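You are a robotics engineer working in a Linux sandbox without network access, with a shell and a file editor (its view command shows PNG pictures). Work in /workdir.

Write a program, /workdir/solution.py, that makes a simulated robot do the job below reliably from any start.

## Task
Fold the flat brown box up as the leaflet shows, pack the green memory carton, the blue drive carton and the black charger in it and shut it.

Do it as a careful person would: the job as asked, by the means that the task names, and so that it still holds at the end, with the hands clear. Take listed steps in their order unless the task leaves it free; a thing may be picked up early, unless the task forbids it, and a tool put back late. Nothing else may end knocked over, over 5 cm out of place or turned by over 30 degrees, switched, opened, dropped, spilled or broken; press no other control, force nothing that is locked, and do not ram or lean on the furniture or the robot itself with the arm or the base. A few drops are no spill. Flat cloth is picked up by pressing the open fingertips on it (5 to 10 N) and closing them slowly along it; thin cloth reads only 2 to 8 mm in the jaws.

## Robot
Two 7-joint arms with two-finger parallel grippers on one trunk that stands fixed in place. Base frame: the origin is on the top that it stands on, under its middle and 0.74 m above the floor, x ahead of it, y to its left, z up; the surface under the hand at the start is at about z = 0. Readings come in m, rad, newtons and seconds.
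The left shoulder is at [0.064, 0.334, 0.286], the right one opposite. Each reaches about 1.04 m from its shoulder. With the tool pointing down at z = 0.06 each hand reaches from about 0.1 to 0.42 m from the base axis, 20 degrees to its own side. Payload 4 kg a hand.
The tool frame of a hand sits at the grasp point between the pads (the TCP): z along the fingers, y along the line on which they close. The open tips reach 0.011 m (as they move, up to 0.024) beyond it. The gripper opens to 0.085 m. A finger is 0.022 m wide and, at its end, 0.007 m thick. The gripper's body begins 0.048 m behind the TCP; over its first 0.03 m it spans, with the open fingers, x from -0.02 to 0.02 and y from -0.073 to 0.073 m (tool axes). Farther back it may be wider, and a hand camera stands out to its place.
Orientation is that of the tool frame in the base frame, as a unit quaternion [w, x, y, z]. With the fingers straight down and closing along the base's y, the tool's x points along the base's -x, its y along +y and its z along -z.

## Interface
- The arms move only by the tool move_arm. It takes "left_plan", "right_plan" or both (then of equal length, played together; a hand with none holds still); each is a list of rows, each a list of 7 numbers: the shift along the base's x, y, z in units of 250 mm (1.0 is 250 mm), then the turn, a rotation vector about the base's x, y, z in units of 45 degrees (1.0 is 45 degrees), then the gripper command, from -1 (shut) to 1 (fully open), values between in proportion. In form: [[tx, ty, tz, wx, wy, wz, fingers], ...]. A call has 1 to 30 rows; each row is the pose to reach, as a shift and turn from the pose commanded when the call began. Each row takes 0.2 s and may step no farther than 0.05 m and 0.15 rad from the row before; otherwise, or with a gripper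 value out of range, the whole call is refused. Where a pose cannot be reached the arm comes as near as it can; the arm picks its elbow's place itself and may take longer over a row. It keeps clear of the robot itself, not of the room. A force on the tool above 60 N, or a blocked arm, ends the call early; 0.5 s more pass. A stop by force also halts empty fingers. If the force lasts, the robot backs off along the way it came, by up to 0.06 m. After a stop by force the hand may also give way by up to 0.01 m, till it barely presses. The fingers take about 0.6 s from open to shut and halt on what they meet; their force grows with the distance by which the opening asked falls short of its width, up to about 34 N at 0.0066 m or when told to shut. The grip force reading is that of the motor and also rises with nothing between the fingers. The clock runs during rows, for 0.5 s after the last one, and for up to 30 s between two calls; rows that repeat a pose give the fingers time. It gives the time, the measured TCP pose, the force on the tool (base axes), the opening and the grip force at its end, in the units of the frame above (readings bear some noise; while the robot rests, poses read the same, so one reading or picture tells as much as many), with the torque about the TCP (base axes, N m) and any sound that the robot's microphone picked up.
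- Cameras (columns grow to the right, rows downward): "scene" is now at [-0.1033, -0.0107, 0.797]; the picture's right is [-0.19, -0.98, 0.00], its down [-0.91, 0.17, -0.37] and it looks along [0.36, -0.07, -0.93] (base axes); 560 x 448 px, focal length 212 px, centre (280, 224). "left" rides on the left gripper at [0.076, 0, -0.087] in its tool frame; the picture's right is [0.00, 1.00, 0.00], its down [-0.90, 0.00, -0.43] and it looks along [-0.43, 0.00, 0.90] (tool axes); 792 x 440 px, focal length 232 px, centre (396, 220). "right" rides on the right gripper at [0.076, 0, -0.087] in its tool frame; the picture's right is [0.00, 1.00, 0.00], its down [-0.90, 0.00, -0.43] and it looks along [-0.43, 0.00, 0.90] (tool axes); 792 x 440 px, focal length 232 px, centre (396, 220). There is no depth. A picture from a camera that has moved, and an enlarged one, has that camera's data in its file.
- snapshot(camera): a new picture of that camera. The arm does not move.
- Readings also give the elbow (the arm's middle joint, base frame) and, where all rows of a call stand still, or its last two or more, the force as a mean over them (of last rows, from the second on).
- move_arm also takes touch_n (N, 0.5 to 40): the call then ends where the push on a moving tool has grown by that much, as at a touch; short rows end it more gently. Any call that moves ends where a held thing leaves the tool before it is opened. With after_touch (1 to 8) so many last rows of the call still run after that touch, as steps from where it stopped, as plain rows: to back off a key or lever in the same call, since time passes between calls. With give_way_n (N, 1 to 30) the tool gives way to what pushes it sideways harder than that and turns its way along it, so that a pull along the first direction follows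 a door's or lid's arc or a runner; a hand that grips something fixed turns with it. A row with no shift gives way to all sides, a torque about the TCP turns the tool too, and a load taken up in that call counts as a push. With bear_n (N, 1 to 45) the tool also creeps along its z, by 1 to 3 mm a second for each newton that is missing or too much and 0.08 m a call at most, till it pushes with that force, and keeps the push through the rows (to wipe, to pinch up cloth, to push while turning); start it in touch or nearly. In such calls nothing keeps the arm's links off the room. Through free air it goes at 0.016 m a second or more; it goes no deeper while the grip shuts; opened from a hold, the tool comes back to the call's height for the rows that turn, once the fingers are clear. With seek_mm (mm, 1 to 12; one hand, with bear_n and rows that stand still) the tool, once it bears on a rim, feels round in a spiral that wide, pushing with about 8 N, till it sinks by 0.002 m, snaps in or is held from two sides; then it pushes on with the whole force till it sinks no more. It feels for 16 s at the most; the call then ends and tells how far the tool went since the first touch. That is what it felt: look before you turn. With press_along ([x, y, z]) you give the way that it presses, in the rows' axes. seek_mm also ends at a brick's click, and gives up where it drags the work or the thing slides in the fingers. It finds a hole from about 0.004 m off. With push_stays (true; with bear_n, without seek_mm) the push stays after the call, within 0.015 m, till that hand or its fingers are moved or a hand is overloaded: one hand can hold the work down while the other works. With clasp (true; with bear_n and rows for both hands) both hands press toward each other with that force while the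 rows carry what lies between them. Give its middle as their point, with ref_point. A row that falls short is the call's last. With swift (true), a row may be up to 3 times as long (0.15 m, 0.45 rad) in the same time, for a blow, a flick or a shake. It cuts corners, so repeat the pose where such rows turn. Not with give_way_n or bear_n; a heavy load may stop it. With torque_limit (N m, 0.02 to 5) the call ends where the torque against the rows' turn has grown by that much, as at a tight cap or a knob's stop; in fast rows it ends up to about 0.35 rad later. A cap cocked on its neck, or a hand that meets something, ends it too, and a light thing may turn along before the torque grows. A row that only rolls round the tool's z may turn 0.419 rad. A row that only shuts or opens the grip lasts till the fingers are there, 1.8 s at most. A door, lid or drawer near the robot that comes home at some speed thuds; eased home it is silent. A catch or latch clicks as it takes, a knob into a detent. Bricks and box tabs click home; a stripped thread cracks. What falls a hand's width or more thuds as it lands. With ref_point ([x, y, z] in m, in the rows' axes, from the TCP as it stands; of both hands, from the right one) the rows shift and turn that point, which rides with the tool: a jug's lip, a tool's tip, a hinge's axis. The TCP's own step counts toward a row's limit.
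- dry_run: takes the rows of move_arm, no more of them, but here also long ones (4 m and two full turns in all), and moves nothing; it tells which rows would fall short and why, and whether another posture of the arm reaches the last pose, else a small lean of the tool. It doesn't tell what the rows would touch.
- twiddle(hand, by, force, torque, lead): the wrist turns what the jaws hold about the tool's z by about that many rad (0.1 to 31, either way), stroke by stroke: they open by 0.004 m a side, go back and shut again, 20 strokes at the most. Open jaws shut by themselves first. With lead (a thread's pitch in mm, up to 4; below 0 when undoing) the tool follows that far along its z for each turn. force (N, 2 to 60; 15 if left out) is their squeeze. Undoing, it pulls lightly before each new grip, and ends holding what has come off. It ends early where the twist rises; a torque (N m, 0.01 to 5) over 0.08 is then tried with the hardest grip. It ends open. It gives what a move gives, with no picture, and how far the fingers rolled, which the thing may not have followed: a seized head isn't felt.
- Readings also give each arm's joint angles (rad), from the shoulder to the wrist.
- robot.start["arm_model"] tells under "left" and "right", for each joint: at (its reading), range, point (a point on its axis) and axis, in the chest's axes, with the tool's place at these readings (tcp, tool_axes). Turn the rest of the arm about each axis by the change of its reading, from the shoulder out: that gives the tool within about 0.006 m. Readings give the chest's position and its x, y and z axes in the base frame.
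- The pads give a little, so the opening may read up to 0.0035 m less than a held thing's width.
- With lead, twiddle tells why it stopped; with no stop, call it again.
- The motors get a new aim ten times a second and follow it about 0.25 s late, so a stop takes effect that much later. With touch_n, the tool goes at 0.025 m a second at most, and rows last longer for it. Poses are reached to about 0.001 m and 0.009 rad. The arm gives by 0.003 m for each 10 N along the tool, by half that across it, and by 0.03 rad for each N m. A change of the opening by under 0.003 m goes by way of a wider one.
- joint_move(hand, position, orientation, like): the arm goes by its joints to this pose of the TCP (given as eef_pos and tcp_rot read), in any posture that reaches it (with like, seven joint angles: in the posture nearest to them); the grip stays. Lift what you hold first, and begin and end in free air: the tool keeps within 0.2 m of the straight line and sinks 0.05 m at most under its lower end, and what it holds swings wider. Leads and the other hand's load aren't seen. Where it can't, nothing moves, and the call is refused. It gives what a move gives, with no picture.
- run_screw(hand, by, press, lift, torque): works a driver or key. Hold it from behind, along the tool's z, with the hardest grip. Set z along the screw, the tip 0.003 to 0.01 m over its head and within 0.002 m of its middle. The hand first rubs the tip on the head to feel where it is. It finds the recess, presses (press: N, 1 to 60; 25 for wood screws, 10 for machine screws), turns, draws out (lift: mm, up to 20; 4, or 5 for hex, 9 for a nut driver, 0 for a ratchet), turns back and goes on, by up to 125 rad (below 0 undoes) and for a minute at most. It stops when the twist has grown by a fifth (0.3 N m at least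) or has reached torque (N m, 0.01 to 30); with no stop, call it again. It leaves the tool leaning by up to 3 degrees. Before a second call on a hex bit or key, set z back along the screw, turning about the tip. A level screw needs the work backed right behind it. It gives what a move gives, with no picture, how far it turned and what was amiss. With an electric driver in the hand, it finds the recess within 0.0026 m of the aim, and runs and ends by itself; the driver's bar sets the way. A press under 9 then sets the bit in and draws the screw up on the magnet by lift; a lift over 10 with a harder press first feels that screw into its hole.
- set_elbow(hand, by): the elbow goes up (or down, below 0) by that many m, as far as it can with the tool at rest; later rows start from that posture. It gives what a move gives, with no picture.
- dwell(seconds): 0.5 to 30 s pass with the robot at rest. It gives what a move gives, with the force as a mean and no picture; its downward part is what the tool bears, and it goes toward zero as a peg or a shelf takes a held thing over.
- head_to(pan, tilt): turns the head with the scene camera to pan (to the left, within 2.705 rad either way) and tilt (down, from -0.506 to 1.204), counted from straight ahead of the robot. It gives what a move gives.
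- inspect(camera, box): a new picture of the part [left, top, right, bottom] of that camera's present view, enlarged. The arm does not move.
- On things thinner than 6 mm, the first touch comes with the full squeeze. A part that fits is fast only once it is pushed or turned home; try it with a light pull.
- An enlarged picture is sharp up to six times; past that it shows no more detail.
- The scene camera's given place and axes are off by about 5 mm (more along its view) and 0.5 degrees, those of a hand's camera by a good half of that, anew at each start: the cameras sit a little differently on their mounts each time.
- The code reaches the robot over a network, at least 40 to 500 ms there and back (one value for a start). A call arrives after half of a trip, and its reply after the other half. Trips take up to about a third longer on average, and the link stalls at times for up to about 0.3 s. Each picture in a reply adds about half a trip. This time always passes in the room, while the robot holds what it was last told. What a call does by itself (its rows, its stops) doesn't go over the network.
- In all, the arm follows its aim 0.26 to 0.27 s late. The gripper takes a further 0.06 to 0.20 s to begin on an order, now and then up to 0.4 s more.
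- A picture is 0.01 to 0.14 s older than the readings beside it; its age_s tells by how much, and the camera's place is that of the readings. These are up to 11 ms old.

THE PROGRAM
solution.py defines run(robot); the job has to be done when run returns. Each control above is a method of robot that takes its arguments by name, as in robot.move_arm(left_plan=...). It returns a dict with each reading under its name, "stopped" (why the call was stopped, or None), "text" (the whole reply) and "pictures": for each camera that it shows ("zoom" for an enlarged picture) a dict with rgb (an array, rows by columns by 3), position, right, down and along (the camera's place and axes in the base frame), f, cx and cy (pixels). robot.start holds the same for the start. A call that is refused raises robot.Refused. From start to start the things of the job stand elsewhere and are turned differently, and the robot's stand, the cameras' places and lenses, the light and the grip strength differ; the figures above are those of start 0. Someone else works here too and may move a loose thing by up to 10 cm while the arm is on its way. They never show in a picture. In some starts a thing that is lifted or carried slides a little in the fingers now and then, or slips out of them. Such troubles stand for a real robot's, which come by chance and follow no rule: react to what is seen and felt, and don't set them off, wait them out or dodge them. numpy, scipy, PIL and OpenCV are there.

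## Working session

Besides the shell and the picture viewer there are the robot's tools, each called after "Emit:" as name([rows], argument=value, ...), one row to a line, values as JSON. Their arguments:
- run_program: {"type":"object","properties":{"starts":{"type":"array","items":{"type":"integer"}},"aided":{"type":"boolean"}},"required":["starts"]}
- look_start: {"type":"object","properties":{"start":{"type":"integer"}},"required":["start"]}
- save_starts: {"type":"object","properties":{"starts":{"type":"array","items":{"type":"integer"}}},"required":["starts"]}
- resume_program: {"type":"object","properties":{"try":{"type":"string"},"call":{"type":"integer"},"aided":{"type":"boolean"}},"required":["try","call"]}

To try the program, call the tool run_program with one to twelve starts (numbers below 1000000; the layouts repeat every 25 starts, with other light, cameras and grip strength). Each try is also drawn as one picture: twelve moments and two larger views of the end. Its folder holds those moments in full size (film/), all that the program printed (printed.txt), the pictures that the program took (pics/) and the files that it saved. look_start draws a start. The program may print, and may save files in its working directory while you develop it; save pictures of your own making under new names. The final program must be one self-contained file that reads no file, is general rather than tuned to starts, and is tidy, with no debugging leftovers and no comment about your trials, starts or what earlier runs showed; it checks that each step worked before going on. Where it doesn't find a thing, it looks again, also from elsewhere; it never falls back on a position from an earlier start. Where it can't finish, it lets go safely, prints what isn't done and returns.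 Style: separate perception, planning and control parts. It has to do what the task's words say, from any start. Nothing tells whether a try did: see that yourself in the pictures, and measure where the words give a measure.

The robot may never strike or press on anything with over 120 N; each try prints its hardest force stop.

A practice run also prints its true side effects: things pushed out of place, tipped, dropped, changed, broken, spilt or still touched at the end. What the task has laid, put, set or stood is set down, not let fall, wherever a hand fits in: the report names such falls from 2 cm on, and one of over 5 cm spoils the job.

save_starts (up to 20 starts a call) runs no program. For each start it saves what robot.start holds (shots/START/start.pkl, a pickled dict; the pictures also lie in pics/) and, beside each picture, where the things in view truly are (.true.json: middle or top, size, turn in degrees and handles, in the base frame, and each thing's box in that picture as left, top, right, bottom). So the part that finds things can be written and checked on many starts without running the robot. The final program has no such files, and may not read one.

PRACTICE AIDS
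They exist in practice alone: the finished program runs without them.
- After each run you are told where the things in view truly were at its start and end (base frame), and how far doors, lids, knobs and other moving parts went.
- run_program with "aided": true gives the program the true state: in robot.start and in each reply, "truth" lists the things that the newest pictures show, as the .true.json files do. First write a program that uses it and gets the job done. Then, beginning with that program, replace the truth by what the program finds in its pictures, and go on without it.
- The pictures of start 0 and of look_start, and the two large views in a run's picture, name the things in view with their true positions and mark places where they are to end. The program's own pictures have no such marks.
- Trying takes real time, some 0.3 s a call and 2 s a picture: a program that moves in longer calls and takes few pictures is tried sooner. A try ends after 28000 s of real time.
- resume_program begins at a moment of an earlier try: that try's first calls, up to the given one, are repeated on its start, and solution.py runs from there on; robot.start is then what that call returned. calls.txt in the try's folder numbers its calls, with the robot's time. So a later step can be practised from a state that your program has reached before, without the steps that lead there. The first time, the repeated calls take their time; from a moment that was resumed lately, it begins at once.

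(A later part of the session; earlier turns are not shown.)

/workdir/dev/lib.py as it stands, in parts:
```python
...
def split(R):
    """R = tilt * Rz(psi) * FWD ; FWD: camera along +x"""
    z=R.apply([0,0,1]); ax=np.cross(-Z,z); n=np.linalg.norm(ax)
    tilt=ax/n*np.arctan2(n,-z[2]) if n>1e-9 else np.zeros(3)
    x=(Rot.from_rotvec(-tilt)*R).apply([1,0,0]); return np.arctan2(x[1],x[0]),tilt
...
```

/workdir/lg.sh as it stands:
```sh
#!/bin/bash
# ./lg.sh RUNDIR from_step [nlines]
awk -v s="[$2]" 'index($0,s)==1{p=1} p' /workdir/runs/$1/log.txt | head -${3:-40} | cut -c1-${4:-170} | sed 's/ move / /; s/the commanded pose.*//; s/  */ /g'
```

```bash
cd /workdir; mkdir -p dev/src_065; cp src/*.py dev/src_065/
cat > /tmp/curl.py <<'E'
import glob,re,sys
for f in sorted(glob.glob('/workdir/runs/%s*/log.txt'%sys.argv[1])):
    L=open(f).read().split('\n'); on=False;last=None
    for i,l in enumerate(L):
        if l.startswith('[9]'): on=True
        if l.startswith('[11]'): break
        if on and 'wedge' in l and 'dwel' in l: last=l
        if on and 'raise_front' in l and last:
            F=min([eval(x) for x in re.findall(r'F(\[[^\]]*\])',last)],key=lambda f:f[2]); G=re.findall(r'F(\[[^\]]*\])',l); last=None
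            print(f[14:-8],F,G[0],*re.findall(r'(?:iw|wt|fw)=\d+',l),'rest',*re.findall(r'(?:iw|wt|fw)=\d+',L[i+2]))
        if 'dwel bend_inner' in l: print('    bend',re.findall(r'<[^t]*',l))
        if 'click' in l: print('    click',l.split()[2],re.findall(r'<[^t]*',l))
E
python3 /tmp/curl.py 065; ./lg.sh 065_start117 9 34 140 | grep -E "raise_front|let_go" | head -9; ./lg.sh 065_start121 10 24 175 | grep -E "roll_inner|squeeze|let_go"
```

```text
065_start101 [2, 10, 6] [1,11,7] wt=37 iw=15 rest wt=16 iw=3
    bend ['<90.4 91.1 4.8 ']
    click press_wall_top:1946 ['<89.5 81.1 97.9 ']
065_start114 [2, -16, 1] [0,-8,5] iw=15 wt=41 rest iw=0 wt=19
    bend ['<86.8 95.1 7.0 ']
    click press_wall_top:1946 ['<89.4 80.8 98.1 ']
065_start116 [2, -12, 6] [-1,-10,7] iw=16 wt=40 rest iw=3 wt=18
    bend ['<88.0 93.4 5.8 ']
    click press_wall_top:1946 ['<89.5 80.5 98.5 ']
065_start117 [2, -14, 0] [0,-8,4] iw=15 wt=39 fw=2 rest iw=0 wt=19
065_start117 [3, -13, 4] [1,-4,2] iw=10 wt=41 fw=8 rest iw=0 wt=20
    bend ['<88.9 90.7 7.3 ']
    click press_wall_top:1946 ['<89.4 80.5 98.4 ']
065_start121 [1, -10, 7] [-1,-9,8] iw=15 wt=40 rest iw=3 wt=18
    bend ['<93.7 64.9 5.4 ']
    bend ['<79.0 88.3 23.0 ']
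    click press_wall_top:1946 ['<89.5 80.8 98.2 ']
065_start123 [1, -13, 2] [1,-8,4] iw=15 wt=43 rest iw=0 wt=21
    bend ['<89.7 91.9 5.1 ']
    click press_wall_top:1946 ['<89.5 80.5 98.4 ']
065_start124 [1, -11, 4] [0,-7,4] iw=16 wt=40 rest iw=3 wt=19
    bend ['<94.2 70.7 3.5 ']
    bend ['<49.2 65.7 56.7 ']
    click squeeze_front:1936 ['<90.0 80.0 100.5 ']
194 raise_front:1866 r[246,-188,66] F[0,-8,4] g0.0 | [0.237, -0.037] 0.0 iw=15 wt=39 fw=2
195 dwel raise_front:1867 l[247,2,28] F[0,5,35] g0.0 r[246,-188,66] F[0,-7,4] g0.0 | [0.237, -0.037] 0.0 wt=41
196 raise_front:1868 r[245,-220,97] F[0,0,-1] g0.0 | [0.237, -0.037] 0.0 iw=0 wt=19 fw=-0
197 raise_front:1874 r[244,-224,100] F[1,0,-1] g43.5 | [0.237, -0.037] 0.0 
198 raise_front:1875 r[242,-222,36] F[0,0,-1] g43.5 | [0.237, -0.037] 0.0 
199 raise_front:1876 r[245,-186,38] F[0,-1,-1] g43.5 stopped in row 9 (right hand): the force on the tool changed by as muc | [0.237, 
200 let_go:1599 r[245,-186,38] F[0,0,-1] g59.7 | [0.237, -0.037] 0.0 
201 let_go:1600 r[255,-216,76] F[0,0,0] g59.7 | [0.237, -0.037] 0.0 
202 let_go:1605 l[360,271,199] F[0,0,0] g0.0 r[362,-269,207] F[0,0,0] g0.1 | [0.237, -0.037] 0.0 
222 roll_inner_wall:1906 r[246,-187,64] F[-1,0,0] g39.9 | [0.242, -0.04] 0.0 <53.6 34.6 1.5 tab -93.7,91.3> ff0
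223 roll_inner_wall:1911 r[247,-90,60] F[-4,-7,9] g44.7 | [0.242, -0.04] 0.0 rfe=121 lfe=120 <94.4 60.9 6.2 tab -12.7,64.3> ff5
224 roll_inner_wall:1911 r[248,-90,40] F[-5,-14,33] g50.0 | [0.242, -0.04] 0.0 rfe=133 lfe=126 ls=78 <96.1 51.5 25.2 tab -9.8,56.1> ff10
225 squeeze_front:1923 r[248,-90,39] F[-8,-3,24] g50.0 | [0.242, -0.04] 0.0 rfe=129 <95.6 52.1 26.4 tab -10.0,55.1> ff10
226 squeeze_front:1923 r[248,-90,38] F[-5,-1,14] g50.0 | [0.242, -0.04] 0.0 <95.2 53.3 26.4 tab -10.2,54.4> ff9
227 squeeze_front:1923 r[248,-93,38] F[-3,1,12] g46.9 | [0.242, -0.04] 0.0 rfe=122 rs=81 lfe=121 ls=81 <89.7 62.6 24.2 tab -14.2,52.9> ff8
228 squeeze_front:1923 r[248,-94,38] F[-2,1,6] g46.9 | [0.242, -0.04] 0.0 <88.8 63.3 24.2 tab -15.0,53.1> ff7
229 let_go:1599 r[248,-94,41] F[0,-4,3] g68.8 | [0.242, -0.04] 0.0 rfe=112 lfe=113 <93.1 60.1 17.3 tab -12.0,57.6> ff0
230 let_go:1600 r[266,-95,85] F[0,0,1] g65.7 | [0.242, -0.04] 0.0 rfe=92 lfe=92 <87.4 45.7 13.9 tab -24.9,77.1> ff0
231 let_go:1605 l[358,272,196] F[0,0,0] g0.1 r[360,-269,213] F[1,0,1] g0.1 | [0.242, -0.025] 1.0 rfe=81 lfe=87 <54.7 34.7 10.5 tab -84.7,91.1> ff25
232 let_go:1605 l[359,270,211] F[-1,0,0] g0.1 | [0.242, -0.025] 1.0 <54.7 34.7 10.5 tab -84.7,91.1> ff25
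```

```bash
cd /workdir; ls; wc -l src/*.py; cat build.sh r.sh; cat dev/cfg.py
```

```text
build.sh
dev
lg.sh
main.py
pics
r.sh
runs
shots
solution.py
src
start0
state
  305 src/1_geometry.py
  488 src/2_perception.py
  447 src/3_planning.py
  196 src/4_control.py
  630 src/5_job.py
 2066 total
#!/bin/bash
# ./build.sh [hook file]
cd /workdir; cat src/1_geometry.py src/2_perception.py src/3_planning.py src/4_control.py src/5_job.py > main.py
cp main.py solution.py; [ -n "$1" ] && cat dev/hook_base.py "$@" >> solution.py; python3 -c "import ast;ast.parse(open('solution.py').read())"
#!/bin/bash
# ./r.sh RUN STEP [STOP] [TRIES] : build for a resume; prints the call number.   ./r.sh - 0 STOP TRIES : from the start
cd /workdir
if [ "$1" = "-" ]; then echo "RESUME=None; STOP=${3:-None}; TRIES=${4:-1}" > dev/cfg.py
else R=$(basename $(ls -d runs/$1*|head -1)); echo "RESUME=('$R',$2); STOP=${3:-None}; TRIES=${4:-1}" > dev/cfg.py
python3 -c "import pickle;print('$R call',pickle.load(open('runs/$R/state/%02d.pkl'%$2,'rb'))['n'])"; fi
./build.sh dev/hook_job.py
RESUME=None; STOP=None; TRIES=6
DROP=0.5
```

```bash
cd /workdir; cat src/1_geometry.py src/3_planning.py
```

```text
"""Fold the flat mailer box as the leaflet shows, pack the three items into it and shut it.

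The file has five parts: geometry, perception, planning, control, and the job that ties them together.
Places in the room are in metres, places on the box in millimetres, and all angles in degrees.
"""
import itertools
import re
from dataclasses import dataclass, field, replace

import cv2
import numpy as np
from scipy.optimize import least_squares
from scipy.spatial.transform import Rotation

HANDS = ('left', 'right')
OTHER = {'left': 'right', 'right': 'left'}
SIDE = {'left': 1, 'right': -1}
AHEAD, LEFTWARD, UP = np.eye(3)


class Trouble(Exception):
    """A step did not go as it should."""


# ======================================================================================================
# Geometry: the hand, the box and the items
# ======================================================================================================

def sin(angle):
    return np.sin(np.radians(angle))


def cos(angle):
    return np.cos(np.radians(angle))


def wrap(angle):
    return (angle + 180) % 360 - 180


def azimuth(vector):
    return np.degrees(np.arctan2(vector[1], vector[0]))


def heading(angle):
    return np.array([cos(angle), sin(angle), 0.0])


def turn(axis, angle):
    return Rotation.from_rotvec(np.radians(angle) * np.asarray(axis, float))


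FULL_GAP = 0.0852
FINGER_HALF_WIDTH = 0.011
SHUT_TIP_HALF_THICKNESS = 0.0065
WRIST_BEHIND_TCP = 0.31


def tip_reach(gap):
    """How far the finger tips stand beyond the TCP at this opening."""
    return np.sqrt(0.0575 ** 2 - (0.037 - (FULL_GAP - gap) / 2) ** 2) - 0.033


def attitude(camera_toward, *leans):
    """Fingers down with the camera on the given side; each (direction, angle) then leans the wrist that way."""
    rot = turn(UP, azimuth(camera_toward)) * turn(AHEAD, 180)
    for direction, angle in leans:
        rot = turn(np.cross(UP, direction), angle) * rot
    return rot


@dataclass(frozen=True)
class Pose:
    """Place of the TCP, orientation of the tool and opening of the fingers."""
    pos: np.ndarray
    rot: Rotation
    gap: float = 0.0

    @property
    def along(self):
        return self.rot.apply(UP)

    @property
    def wrist(self):
        return self.pos - WRIST_BEHIND_TCP * self.along

    def shifted(self, by):
        return replace(self, pos=self.pos + by)

    def raised(self, by):
        return self.shifted(by * UP)

    def at_least(self, height):
        return self.raised(max(height - self.pos[2], 0.0))

    def backed(self, by):
        return self.shifted(-by * self.along)

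    def opened(self, gap):
        return replace(self, gap=gap)

    def apart(self, other):
        """Distance and angle from another pose."""
        return np.linalg.norm(self.pos - other.pos), np.degrees((self.rot * other.rot.inv()).magnitude())


def tips_on(point, rot, gap=0.0):
    """The pose whose tips are centred over the point, their lowest corner at its height."""
    axes = rot.as_matrix()
    droop = FINGER_HALF_WIDTH * abs(axes[2, 0]) + (SHUT_TIP_HALF_THICKNESS + gap / 2) * abs(axes[2, 1])
    return Pose(point - axes[:, 2] * tip_reach(gap) + droop * UP, rot, gap)


def tips_around(point, rot, gap):
    """The pose that has the point midway between its tips."""
    return Pose(point - rot.apply(UP) * tip_reach(gap), rot, gap)


@dataclass(frozen=True)
class Place:
    """Where a thing lies on the bench. On the box, x runs to its right and y from its front to its lid."""
    x: float
    y: float
    yaw: float

    def axis(self, x, y):
        return x * heading(self.yaw) + y * heading(self.yaw + 90)

    def point(self, x, y, z=0.0):
        return np.array([self.x, self.y, z / 1000]) + self.axis(x, y) / 1000

    def to_room(self, points):
        return turn(UP, self.yaw).apply(np.asarray(points, float) / 1000) + self.point(0, 0)

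    def to_own(self, points):
        return turn(UP, -self.yaw).apply(points - self.point(0, 0)) * 1000

    def strays(self, other):
        """Distance in millimetres and turn in degrees from another place."""
        return 1000 * np.hypot(self.x - other.x, self.y - other.y), abs(wrap(self.yaw - other.yaw))


@dataclass(frozen=True)
class Lie(Place):
    """An item's place, with the height of its underside and how it is tipped along and across its length."""
    floor: float = 0.0
    pitch: float = 0.0
    roll: float = 0.0

    @property
    def tipping(self):
        return turn(self.axis(1, 0), self.pitch) * turn(self.axis(0, 1), self.roll)

    @property
    def is_flat(self):
        return self.pitch == self.roll == 0 and self.floor <= CARD

    def to_room(self, points):
        return self.tipping.apply(super().to_room(points) - self.point(0, 0)) + self.point(0, 0, self.floor)

    def turned_round(self):
        return replace(self, yaw=self.yaw + 180, pitch=-self.pitch, roll=-self.roll)

    def named_like(self, other):
        """The same lie, its length counted in the same sense as that of the other."""
        return self.turned_round() if cos(self.yaw - other.yaw) < 0 else self

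    def agrees_with(self, other):
        distance, turned = self.strays(other)
        return (np.hypot(distance, self.floor - other.floor) < 12 and turned < 10
                and np.hypot(self.pitch - other.pitch, self.roll - other.roll) < 15)


CARD = 3.0
SIDE_CREASE, WALL_CREASE, LID_CREASE, FLAP_CREASE, WING_CREASE = 101.5, 66.4, 111.7, 234.7, 97.0
EAR_CREASE = {-1: -63.3, 1: 62.5}
SIDE_LENGTH, WING_LENGTH, FLAP_LENGTH = 45.0, 36.0, 36.3
RIM_MIDDLE, RIM_HEIGHT = -63.0, 48.3
BLANK_MIDDLE = 53.0


@dataclass(frozen=True)
class Panel:
    """A convex piece of the flat blank, hinged to its parent along a crease through a point."""
    parent: str
    crease: tuple
    axis: tuple
    outline: tuple


def side_name(side, part):
    return ('left ' if side < 0 else 'right ') + part


def ear_name(side, end):
    return side_name(side, 'front ear' if end < 0 else 'back ear')


def blank_panels():
    def strip(near, near_width, far, far_width):
        return (-near_width, near), (near_width, near), (far_width, far), (-far_width, far)

    panels = {
        'base': Panel('', (0, 0), (1, 0), strip(-WALL_CREASE, SIDE_CREASE, WALL_CREASE, SIDE_CREASE)),
        'front wall': Panel('base', (0, -WALL_CREASE), (-1, 0), strip(-WALL_CREASE, 101.5, -111.7, 101.5)),
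        'wall top': Panel('front wall', (0, -111.7), (-1, 0), strip(-111.7, 97.5, -118.8, 97.5)),
        'inner wall': Panel('wall top', (0, -118.8), (-1, 0), strip(-118.8, 97.5, -161.5, 97.5)),
        'back wall': Panel('base', (0, WALL_CREASE), (1, 0), strip(WALL_CREASE, 101.5, LID_CREASE, 101.5)),
        'lid': Panel('back wall', (0, LID_CREASE), (1, 0), strip(LID_CREASE, 97, FLAP_CREASE, 97)),
        'lid flap': Panel('lid', (0, FLAP_CREASE), (1, 0), strip(FLAP_CREASE, 89.5, 271, 80.5)),
    }
    for side in (-1, 1):
        def mirrored(*corners):
            return tuple((side * x, y) for x, y in corners)

        wall = side_name(side, 'side')
        panels[wall] = Panel('base', (side * SIDE_CREASE, 0), (0, -side),
                             mirrored((101.5, -63.3), (146.5, -63.3), (146.5, 62.5), (101.5, 62.5)))
        panels[ear_name(side, -1)] = Panel(wall, (0, EAR_CREASE[-1]), (-1, 0), mirrored(
            (104, -63.3), (144.4, -63.3), (144.4, -102), (133.5, -122), (104, -122)))
        panels[ear_name(side, 1)] = Panel(wall, (0, EAR_CREASE[1]), (1, 0), mirrored(
            (104, 62.5), (144.4, 62.5), (144.4, 96), (133.5, 116), (104, 116)))
        panels[side_name(side, 'lid wing')] = Panel('lid', (side * WING_CREASE, 0), (0, -side), mirrored(
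            (97, 115), (120, 135), (133, 160), (133, 213), (97, 228)))
    return panels


PANELS = blank_panels()


@dataclass(frozen=True)
class Box:
    """The box's place and fold angles. When tipped, its back wall lies on the bench and the tray stands up."""
    place: Place
    angles: dict = field(default_factory=dict)
    tipped: bool = False

    def angle(self, name):
        return self.angles.get(name, 0.0)

    def folded(self, angles):
        return replace(self, angles={**self.angles, **angles})

    def slabs(self):
        """For each panel, the corners of its two faces in the room, as an array [face, corner, xyz]."""
        def hinge(panel, angle):
            matrix = turn((*panel.axis, 0), angle).as_matrix()
            pivot = np.array([*panel.crease, CARD / 2])
            return matrix, pivot - matrix @ pivot

        frames = {'': hinge(PANELS['back wall'], -self.angle('back wall') if self.tipped else 0)}
        to_room, origin = turn(UP, self.place.yaw).as_matrix() / 1000, self.place.point(0, 0)
        slabs = {}
        for name, panel in PANELS.items():
            (outer, outer_shift), (own, own_shift) = frames[panel.parent], hinge(panel, self.angle(name))
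            matrix, shift = frames[name] = outer @ own, outer @ own_shift + outer_shift
            corners = np.array([[(x, y, z) for x, y in panel.outline] for z in (0, CARD)])
            slabs[name] = (corners @ matrix.T + shift) @ to_room.T + origin
        return slabs

    def outline_points(self):
        """Points along the edges of all panels."""
        rims = [slab[1] for slab in self.slabs().values()]
        return np.concatenate([np.linspace(rim, np.roll(rim, 1, 0), 9).reshape(-1, 3) for rim in rims])


def places_between(start, goal, swing=None, pitch=5.0):
    """Places that take the blank from start to goal, turning it about its middle.

    Its corners swing no farther ahead than they lie at either end, as things may stand there.
    """
    def front_of(place):
        return Box(place).outline_points()[:, 0].max()

    swing = wrap(goal.yaw - start.yaw) if swing is None else swing
    first, last = start.point(0, BLANK_MIDDLE), goal.point(0, BLANK_MIDDLE)
    count = int(max(abs(swing) / pitch, np.linalg.norm(last - first) / 0.012)) + 2
    limit = max(front_of(start), front_of(goal)) + 0.004
    places = []
    for share in np.linspace(0, 1, count):
        yaw = start.yaw + share * swing
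        x, y, _ = first + share * (last - first) - heading(yaw + 90) * BLANK_MIDDLE / 1000
        places.append(Place(x - max(front_of(Place(x, y, yaw)) - limit, 0), y, yaw))
    return places


@dataclass(frozen=True)
class Item:
    """A thing to pack: its size in millimetres (its length runs along its own y) and its slot in the box."""
    name: str
    width: float
    length: float
    height: float
    slot: float

    def corners(self, lie, *heights, margin=0.0):
        x, y = self.width / 2 + margin, self.length / 2 + margin
        return lie.to_room(list(itertools.product((-x, x), (-y, y), heights)))


MEMORY = Item('green memory carton', 40, 84, 18, -54)
DRIVE = Item('blue drive carton', 36, 92, 18, 0)
CHARGER = Item('black charger', 42, 90, 24, 54)
ITEMS = (MEMORY, DRIVE, CHARGER)
SLOT_Y = 2.0


# ======================================================================================================
# Planning: hand poses for each move, chosen for reach and clearance
# ======================================================================================================

SIDES_STATION = Place(0.237, 0.0, 90)
TURNING_STATION = Place(0.15, 0.0, -90)
FRONT_STATION = Place(0.237, -0.04, 0)
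LID_STATION = Place(0.25, -0.12, 0)
WORK_STRIP, WORK_DEPTH = (-0.345, 0.275), (-0.075, 0.435)
PACKING_DEPTH = 11
BENCH_PLAY, TRAY_PLAY, RELEASE_PLAY = 22, 12, 9
BOUNDS_MIDDLE, BOUNDS_HALF_SIZE = (0.22, 0.0, 0.25), (0.40, 0.80, 0.30)

SHOULDERS = {hand: np.array([0.06, SIDE[hand] * 0.33, 0.286]) for hand in HANDS}
LEAST_WRIST_DISTANCE = 0.245
MOST_ROLL = 166
ROBOT_BALLS = np.array([(0, 0, z, 0.052) for z in (0.0, 0.04)]
                       + [(x, 0, z, 0.032) for x in (0.02, 0.048) for z in (0.05, 0.08)]
                       + [(0, 0, z, 0.035) for z in np.arange(0.1, 0.5, 0.04)]
                       + [(0.06, y, z, 0.05) for y in (-0.333, 0.333) for z in np.arange(0, 0.33, 0.04)])
FINGER_BALLS = 6


REST_JOINTS = [0.2, 0.15, 0.0, 2.05, 0.0, 0.92, -0.2]


def rest_pose(hand):
    """Out of the other hand's way, with the camera on the work."""
    return Pose(np.array([0.36, SIDE[hand] * 0.27, 0.21]), attitude(AHEAD))


def viewpoints(hand):
    """Poses from which the hand's camera sees the middle of the bench, the trunk's side and the outer part."""
    side = SIDE[hand]
    return [Pose(np.array([x, side * y, z]), attitude(heading(side * camera)))
            for x, y, z, camera in ((0.26, 0.04, 0.21, -90), (0.20, 0.12, 0.18, 60), (0.33, 0.34, 0.20, 60))]


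def hand_balls(poses):
    """The hand, its camera and the wrist as balls (x, y, z, radius) at each of the poses."""
    placed = []
    for pose in poses:
        half = 500 * pose.gap
        pairs = ((half + 3, 13, 12), (half + 4, -4, 13), (0.8 * half + 16, -27, 22), (40 + half / 6, -56, 26))
        balls = [(0, sign * y, z, radius) for y, z, radius in pairs for sign in (1, -1)]
        balls += [(0, 0, -75, 40), (0, 0, -110, 42), (-32, 0, -103, 29), (55, 0, -102, 26), (80, 0, -102, 25),
                  (52, 18, -152, 34), (52, -18, -152, 34)] + [(0, 0, -z, 47) for z in (160, 205, 250, 295, 335)]
        balls = np.array(balls) / 1000
        balls[:, :3] = pose.rot.apply(balls[:, :3]) + pose.pos
        placed.append(balls)
    return np.concatenate(placed)


def card_balls(box, in_tray):
    """The edges of the card that stand up from the bench, as balls.

    A hand that works in the tray passes closer to the side walls than balls can tell, so these are then left out.
    """
    points = box.outline_points()
    x, _, z = box.place.to_own(points).T
    points = points[(z > 12) & ~(in_tray & (np.abs(x) > 90) & (z < RIM_HEIGHT + 6))]
    return np.column_stack([points, np.zeros(len(points))])


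def wall_balls(right_end, left_end, far_end):
    """Huge balls for the walls at which the bench may end, and for the leaflet, which leans away from the work.

    It stands beyond the work if the bench runs on there, and else behind the trunk.
    """
    stand = WORK_DEPTH[bool(far_end > WORK_DEPTH[1] + 0.05)]
    sides = [(0.25, end + np.sign(end) * 50, 0.2, 50) for end in (right_end, left_end)]
    return np.array(sides + [(stand + np.sign(stand) * 50 * cos(20), 0, -50 * sin(20), 50)])


def elbow_swing(hand, pose, elbow):
    """How far the elbow stands out of the upright plane through shoulder and wrist."""
    return abs((elbow - SHOULDERS[hand]) @ heading(outward(hand, pose) + 90))


def clearance(balls, others):
    if not len(others):
        return 1.0
    distances = np.linalg.norm(balls[:, None, :3] - others[None, :, :3], axis=2)
    return (distances - balls[:, None, 3] - others[None, :, 3]).min()


def split_attitude(rot):
    """The camera's azimuth and the lean (a rotation vector) that make up a tool orientation."""
    along = rot.apply(UP)
    axis = np.cross(along, UP)
    size = np.linalg.norm(axis)
    lean = axis / size * np.arctan2(size, -along[2]) if size > 1e-9 else np.zeros(3)
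< truncated lines 400-460 >
...6), (AHEAD, LEFTWARD, -LEFTWARD))]:
            count = int(max(np.linalg.norm(np.abs(shift) + np.pi * bow * np.abs(way)) / 0.045, turning / 7)) + 1
            leg = [Pose(start.pos + shift * share + bow * np.sin(np.pi * share) * way,
                        Rotation.from_rotvec(lean + tilt * share) * attitude(heading(camera + roll * share)), target.gap)
                   for share in np.linspace(0, 1, count + 1)[1:]]
            legs.append((min(leeway(hand, leg), needed) - 0.02 * bow, leg))
            if legs[-1][0] >= needed - 0.02 * bow:
                break
        path += max(legs, key=lambda leg: leg[0])[1]
        start, camera, lean = target, next_camera, next_lean
    return path


def plan_hold(hand, points, obstacles):
    """A pose that presses the shut fingers on one of the points, clear of the obstacles."""
    options = []
    for (rank, point), camera, ahead, aside in itertools.product(
            enumerate(points), (0, -90, 90), (0, 10, 20, 30), (-20, -10, 0, 10, 20)):
        pose = tips_on(point, attitude(heading(camera), (AHEAD, ahead), (LEFTWARD, aside)))
        cost = 0.0002 * np.hypot(ahead, aside) + 0.001 * rank
        options.append((leeway(hand, [pose, pose.raised(0.07)], obstacles), cost, pose))
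    return best_choice(options, 'a place to hold the box')


@dataclass(frozen=True)
class Pusher:
    """Shut fingers that work with their narrow side, in the upright plane across a crease.

    The wrist leans along the crease by lean; the camera is on the outer (1) or the inner (-1) side.
    """
    crease: np.ndarray
    out: np.ndarray
    lean: float = 0.0
    camera: int = 1

    def at(self, out, up, tilt=0.0):
        """The pose whose inner bottom corner is that far out from the crease and up from the bench."""
        along = np.cross(UP, self.out)
        rot = attitude(self.out * self.camera, (self.out, tilt), (along, self.lean))
        corner = self.crease + self.out * out / 1000 + UP * (up / 1000 + SHUT_TIP_HALF_THICKNESS * abs(sin(self.lean)))
        return Pose(corner - rot.apply([-FINGER_HALF_WIDTH * self.camera, 0, tip_reach(0)]), rot)

    def wedging(self, angle, radius):
        """On the arc on which the panel's edge rides up by friction."""
        return self.at(radius * cos(angle), radius * sin(angle) - 0.5)

    def behind(self, angle, radius, pivot_height=CARD / 2, tilt=0.0):
        """Against the outer face of the panel when it is folded to this angle."""
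        return self.at(radius * cos(angle) + CARD / 2 * sin(angle),
                       radius * sin(angle) - CARD / 2 * cos(angle) + pivot_height, tilt)

    def sweep(self, length):
        return [self.at(length + 8, 70), self.at(length + 8, 0), self.behind(80, length - 10),
                self.behind(145, length - 10)]


def plan_side_fold(place, side):
    """The hand and pusher that fold a side wall, and the other hand's hold."""
    out = place.axis(side, 0)
    hand = 'left' if out[1] > 0 else 'right'
    options = []
    for y, lean in itertools.product((0, -20, 20), range(-32, 33, 4)):
        pusher = Pusher(place.point(side * SIDE_CREASE, y), out, lean)
        options.append((leeway(hand, pusher.sweep(SIDE_LENGTH)), 0.0003 * abs(lean) + 0.0002 * abs(y), (y, pusher)))
    y, pusher = best_choice(options, 'a side wall')
    points = [place.point(-side * x, y, CARD) for x in (55, 40, 25)]
    return hand, pusher, plan_hold(OTHER[hand], points, hand_balls(pusher.sweep(SIDE_LENGTH)))


def ear_poses(box, side, end, top, leans):
    """A function from the ear's angle (and the tips' height) to the pose that pushes it there."""
    place, low, radius = box.place, 9, 40
    wall_x = SIDE_CREASE + (low + 6) / np.tan(np.radians(box.angle(side_name(side, 'side'))))

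    def at(angle, height=low):
        share = np.clip(angle / top, 0, 1)
        rot = attitude(place.axis(side * cos(26 * share), -end * sin(26 * share)),
                       (place.axis(-side, 0), leans[0] + (14 - leans[0]) * share), (AHEAD, leans[1]))
        along, normal = place.axis(-side * sin(angle), end * cos(angle)), place.axis(side * cos(angle), end * sin(angle))
        axes = rot.as_matrix()
        stand_off = CARD / 2 + 11 * abs(normal @ axes[:, 0]) + 9 * abs(normal @ axes[:, 1])
        crease = place.point(side * wall_x, EAR_CREASE[end], height)
        return tips_on(crease + (along * radius + normal * stand_off) / 1000, rot)

    return at


def plan_ear_fold(box, side, end, top):
    """The hand and pose function that fold an ear in, and the other hand's hold."""
    def sweep(at):
        return [at(-35, 75), at(-35), at(40), at(90), at(top), at(60, 70)]

    hand = 'left' if box.place.axis(side, 0)[1] > 0 else 'right'
    options = []
    for leans in itertools.product((0, 5, 10, 15), repeat=2):
        at = ear_poses(box, side, end, top, leans)
        options.append((leeway(hand, sweep(at)), 0.0004 * leans[0] + 0.0006 * leans[1], at))
    at = best_choice(options, 'an ear', enough=0.015)
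    points = [box.place.point(-side * x, -end * y, CARD) for x, y in ((55, 20), (40, 20), (55, 0), (40, 0))]
    return hand, at, plan_hold(OTHER[hand], points, hand_balls(sweep(at)))


def plan_clasp(places):
    """For each hand, a function from a place of the flat blank and a stand-off to the pose at its edge."""
    def edge_poses(hand, y, half_width, lean, camera):
        side = SIDE[hand] * np.sign(places[0].axis(1, 0)[1])
        return lambda place, off: Pusher(place.point(0, y), place.axis(side, 0), lean, camera).at(half_width + off, -0.2)

    options = []
    ends = (places[0], places[len(places) // 2], places[-1])
    for y, half_width in ((0, 146.5), (-40, 146.5), (40, 146.5), (-85, 144.4), (80, 144.4), (186, 133)):
        rooms, cost, edges = [], 0.0, {}
        for hand in HANDS:
            tries = []
            for lean, camera in itertools.product(range(-24, 25, 4), (1, -1)):
                edge = edge_poses(hand, y, half_width, lean, camera)
                poses = [edge(places[0], 12)] + [edge(place, 0) for place in ends] + [edge(places[-1], 12)]
                far = max(pose.pos[0] for pose in poses) - 0.33
                tries.append((leeway(hand, poses), 0.0004 * abs(lean) + 0.003 * (camera < 0) + 0.2 * max(far, 0), edge))
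            room, price, edges[hand] = max(tries, key=lambda option: min(option[0], 0.022) - option[1])
            rooms.append(room)
            cost += price
        options.append((min(rooms), cost, edges))
    return best_choice(options, 'the edges of the blank')


def plan_carry(box, side, places):
    """The hand and poses that slide the box through the places by a pinch on a standing side wall."""
    wall = box.angle(side_name(side, 'side'))
    if wall < 55:
        raise Trouble('no wall stands to carry the box by')
    grip_x = SIDE_CREASE + 22 / np.tan(np.radians(wall))
    options = []
    for hand, camera, y, lean in itertools.product(HANDS, (1, -1), (0, -25, 25), range(-24, 25, 8)):
        def pinch(place):
            rot = attitude(place.axis(0, camera), (place.axis(0, 1), lean))
            return tips_around(place.point(side * grip_x, y, 22), rot, 0.0)

        path = [pinch(place) for place in places]
        probes = [path[0].opened(0.04)] + path[::3] + [path[-1].opened(0.04)]
        across = max(-SIDE[hand] * pose.pos[1] for pose in path)
        options.append((leeway(hand, probes), 0.0002 * abs(lean) + 0.0001 * abs(y) + 0.03 * across, (hand, path)))
    return best_choice(options, 'a wall to carry the box by')


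FRONT_LEAN = 17


def front_jaws(place, y, z, tilt, gap):
    """Jaws that close across the front wall, their middle at (y, z), the wrist tilted toward the front."""
    rot = attitude(place.axis(1, 0), (place.axis(0, -1), tilt), (place.axis(1, 0), FRONT_LEAN))
    return tips_around(place.point(0, y, z), rot, gap)


def outer_pad(place, y, z, tilt, gap):
    """The same jaws, placed by the tip of the pad that is outside the box."""
    return front_jaws(place, y + 500 * gap * cos(tilt), z + 500 * gap * sin(tilt), tilt, gap)


def tray_pinch(place, tipped_by, gap):
    """A pinch on the right side wall, with the tray tipped up about the back crease."""
    rot = attitude(place.axis(0, -1), (place.axis(0, -1), 55))
    flat = tips_around(place.point(SIDE_CREASE, 5, 26), rot, 0.0)
    crease, tipping = place.point(0, WALL_CREASE, CARD / 2), turn(place.axis(-1, 0), tipped_by)
    return Pose(crease + tipping.apply(flat.pos - crease), tipping * rot, gap)


def behind_lid(place, wall, lid, radius=107):
    """Shut fingers against the outside of the lid: at its far end while it hangs over them, then at the radius."""
    pusher, slope = Pusher(place.point(-5, WALL_CREASE), place.axis(0, 1), -8), wall + lid
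    out, up = (LID_CREASE - WALL_CREASE) * np.array([cos(wall), sin(wall)]) + (0, CARD / 2)
    if slope < 90:
        length = FLAP_CREASE - LID_CREASE
        return pusher.at(out + length * cos(slope) + CARD / 2, up + length * sin(slope) - 16)
    return pusher.at(out + radius * cos(slope) + CARD / 2 * sin(slope), up + radius * sin(slope) - CARD / 2 * cos(slope),
                     np.interp(slope, (90, 150), (0, 15)))


@dataclass(frozen=True)
class Grasp:
    """How a hand holds an item across its width: how deep and how far along it, the camera's end, and two leans."""
    hand: str
    item: Item
    depth: float
    shift: float
    camera: int
    lean: float
    side_lean: float

    def pose(self, lie, play):
        """With the item lying so and the fingers open by play beyond its width."""
        item, middle = self.item, lie.point(0, 0)
        rot = attitude(lie.axis(0, self.camera), (lie.axis(0, 1), self.lean), (lie.axis(1, 0), self.side_lean))
        flat = tips_on(lie.point(0, self.shift, item.height - self.depth), rot, item.width / 1000)
        return Pose(lie.point(0, 0, lie.floor) + lie.tipping.apply(flat.pos - middle), lie.tipping * rot,
                    (item.width + play) / 1000)

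    def setting_down(self, lie, play):
        """The same once the item has settled square in the fingers."""
        return replace(self, side_lean=0).pose(lie, play)


def item_balls(item, lie):
    ends = item.length / 2 - item.width / 2
    centres = lie.to_room([(0, y, item.height - item.width / 2) for y in (-ends, 0, ends)])
    return np.column_stack([centres, np.full(3, item.width / 2000)])


def grasp_options(hand, item, lie, obstacles, depth, failed=(), most_lean=48):
    """(leeway, cost, grasp) for the ways in which the hand could take the item from above, the best first.

    Poses close to those that have failed cost extra.
    """
    options = []
    for shift, camera, lean, side_lean in itertools.product(
            (0, -24, 24), (1, -1), range(-most_lean, most_lean + 1, 4), (0, -8, 8)):
        grasp = Grasp(hand, item, depth, shift, camera, lean, side_lean)
        pose = grasp.pose(lie, BENCH_PLAY)
        cost = (0.0002 * (abs(lean) + abs(lean - lie.pitch)) / 2 + 0.0001 * max(camera * lean, 0)
                + 0.001 * abs(side_lean) + 0.0003 * abs(shift)
                + sum(0.02 for other in failed if np.all(np.less(pose.apart(other), (0.018, 14)))))
        options.append((leeway(hand, [pose, pose.raised(0.06)], obstacles), cost, grasp))
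    return sorted(options, key=lambda option: option[1] - min(option[0], 0.022))


def plan_transfer(item, lie, obstacles, goals, goal_obstacles, depth, failed):
    """The grasp and goal (of each hand's (cost, lie) goals, either way round) with which to move an item."""
    options = []
    for hand in HANDS:
        across = -SIDE[hand] * lie.y
        if across > (0.2 if lie.x > 0.12 else 0.0):
            continue
        for room, cost, grasp in grasp_options(hand, item, lie, obstacles, depth, failed)[:30]:
            for goal_cost, goal in goals[hand]:
                for way in (goal, goal.turned_round()):
                    pose = grasp.setting_down(way, RELEASE_PLAY)
                    goal_room = leeway(hand, [pose.raised(by) for by in (0, 0.04, 0.08, 0.12)], goal_obstacles)
                    options.append((min(room, goal_room), cost + goal_cost + 0.02 * across, (grasp, way)))
    if not options:
        raise Trouble(f'no free place for the {item.name}')
    return best_choice(options, f'the {item.name}')


def carry_height(box, lie, goal):
    """How high the item must go to clear the box, whose lid may spring up when it is taken."""
    if box.angle('back wall') > 3:
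        box = replace(box.folded({'back wall': max(box.angle('back wall'), 45)}), tipped=False)
    points, way = box.outline_points(), np.linspace(lie.point(0, 0), goal.point(0, 0), 20)
    near = np.linalg.norm(points[:, None, :2] - way[None, :, :2], axis=2).min(axis=1) < 0.07
    return max(points[near, 2].max(initial=0) + 0.014, 0.04) + (0 if lie.is_flat else 0.035)


def parking_places(bench, item, place, hand):
    """The best few (cost, place) at which the item would lie free, outside the work strip, on the hand's side."""
    edge = abs(WORK_STRIP[hand == 'left']) + item.width / 2000 + 0.012
    found = []
    for x, y in itertools.product(np.arange(0.27, 0.40, 0.01), np.arange(edge, edge + 0.22, 0.01)):
        goal = Lie(x, SIDE[hand] * y, -90)
        if bench.is_bare(goal, item.width / 2 + 24, item.length / 2 + 6):
            way = np.linspace(place.point(0, 0), goal.point(0, 0), 12)
            squeeze = max(0.075 - bench.room_at(way[4:]).min(), 0)
            found.append((0.05 * (y - edge) + 0.04 * abs(x - 0.30) + 0.3 * squeeze, goal))
    return sorted(found, key=lambda option: option[0])[:4]


def is_in_the_way(item, place, box):
    """Whether the item lies where the box or the hands need room, or where no upright hand could take it."""
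    corners = item.corners(place, 0)
    if corners[:, 1].max() > WORK_STRIP[0] and corners[:, 1].min() < WORK_STRIP[1]:
        return True
    if np.linalg.norm(box.outline_points()[:, None, :2] - corners[None, :, :2], axis=2).min() < 0.04:
        return True
    hand = 'left' if place.y > 0 else 'right'
    room, _, grasp = grasp_options(hand, item, place, (), PACKING_DEPTH, most_lean=16)[0]
    return room < 0.01 or grasp.side_lean != 0 or grasp.shift != 0


def lies_in_tray(place, box_place):
    x, y, _ = box_place.to_own(place.point(0, 0))
    return abs(x) < SIDE_CREASE and abs(y) < WALL_CREASE


def lies_free(lie, box):
    """Whether an item lies flat, and neither on the back wall nor on the lid."""
    x, y, _ = box.place.to_own(lie.point(0, 0))
    return lie.is_flat and not (abs(x) < SIDE_CREASE and WALL_CREASE < y < FLAP_CREASE)


def lies_in_slot(item, place, box_place):
    """Whether the item lies in the box, near enough to its slot to leave room for the others."""
    corners = box_place.to_own(item.corners(place, 0))
    return (place.is_flat and np.abs(corners[:, 0] - item.slot).max() < item.width / 2 + 7
            and np.abs(corners[:, 1] - SLOT_Y).max() < item.length / 2 + 8)
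```

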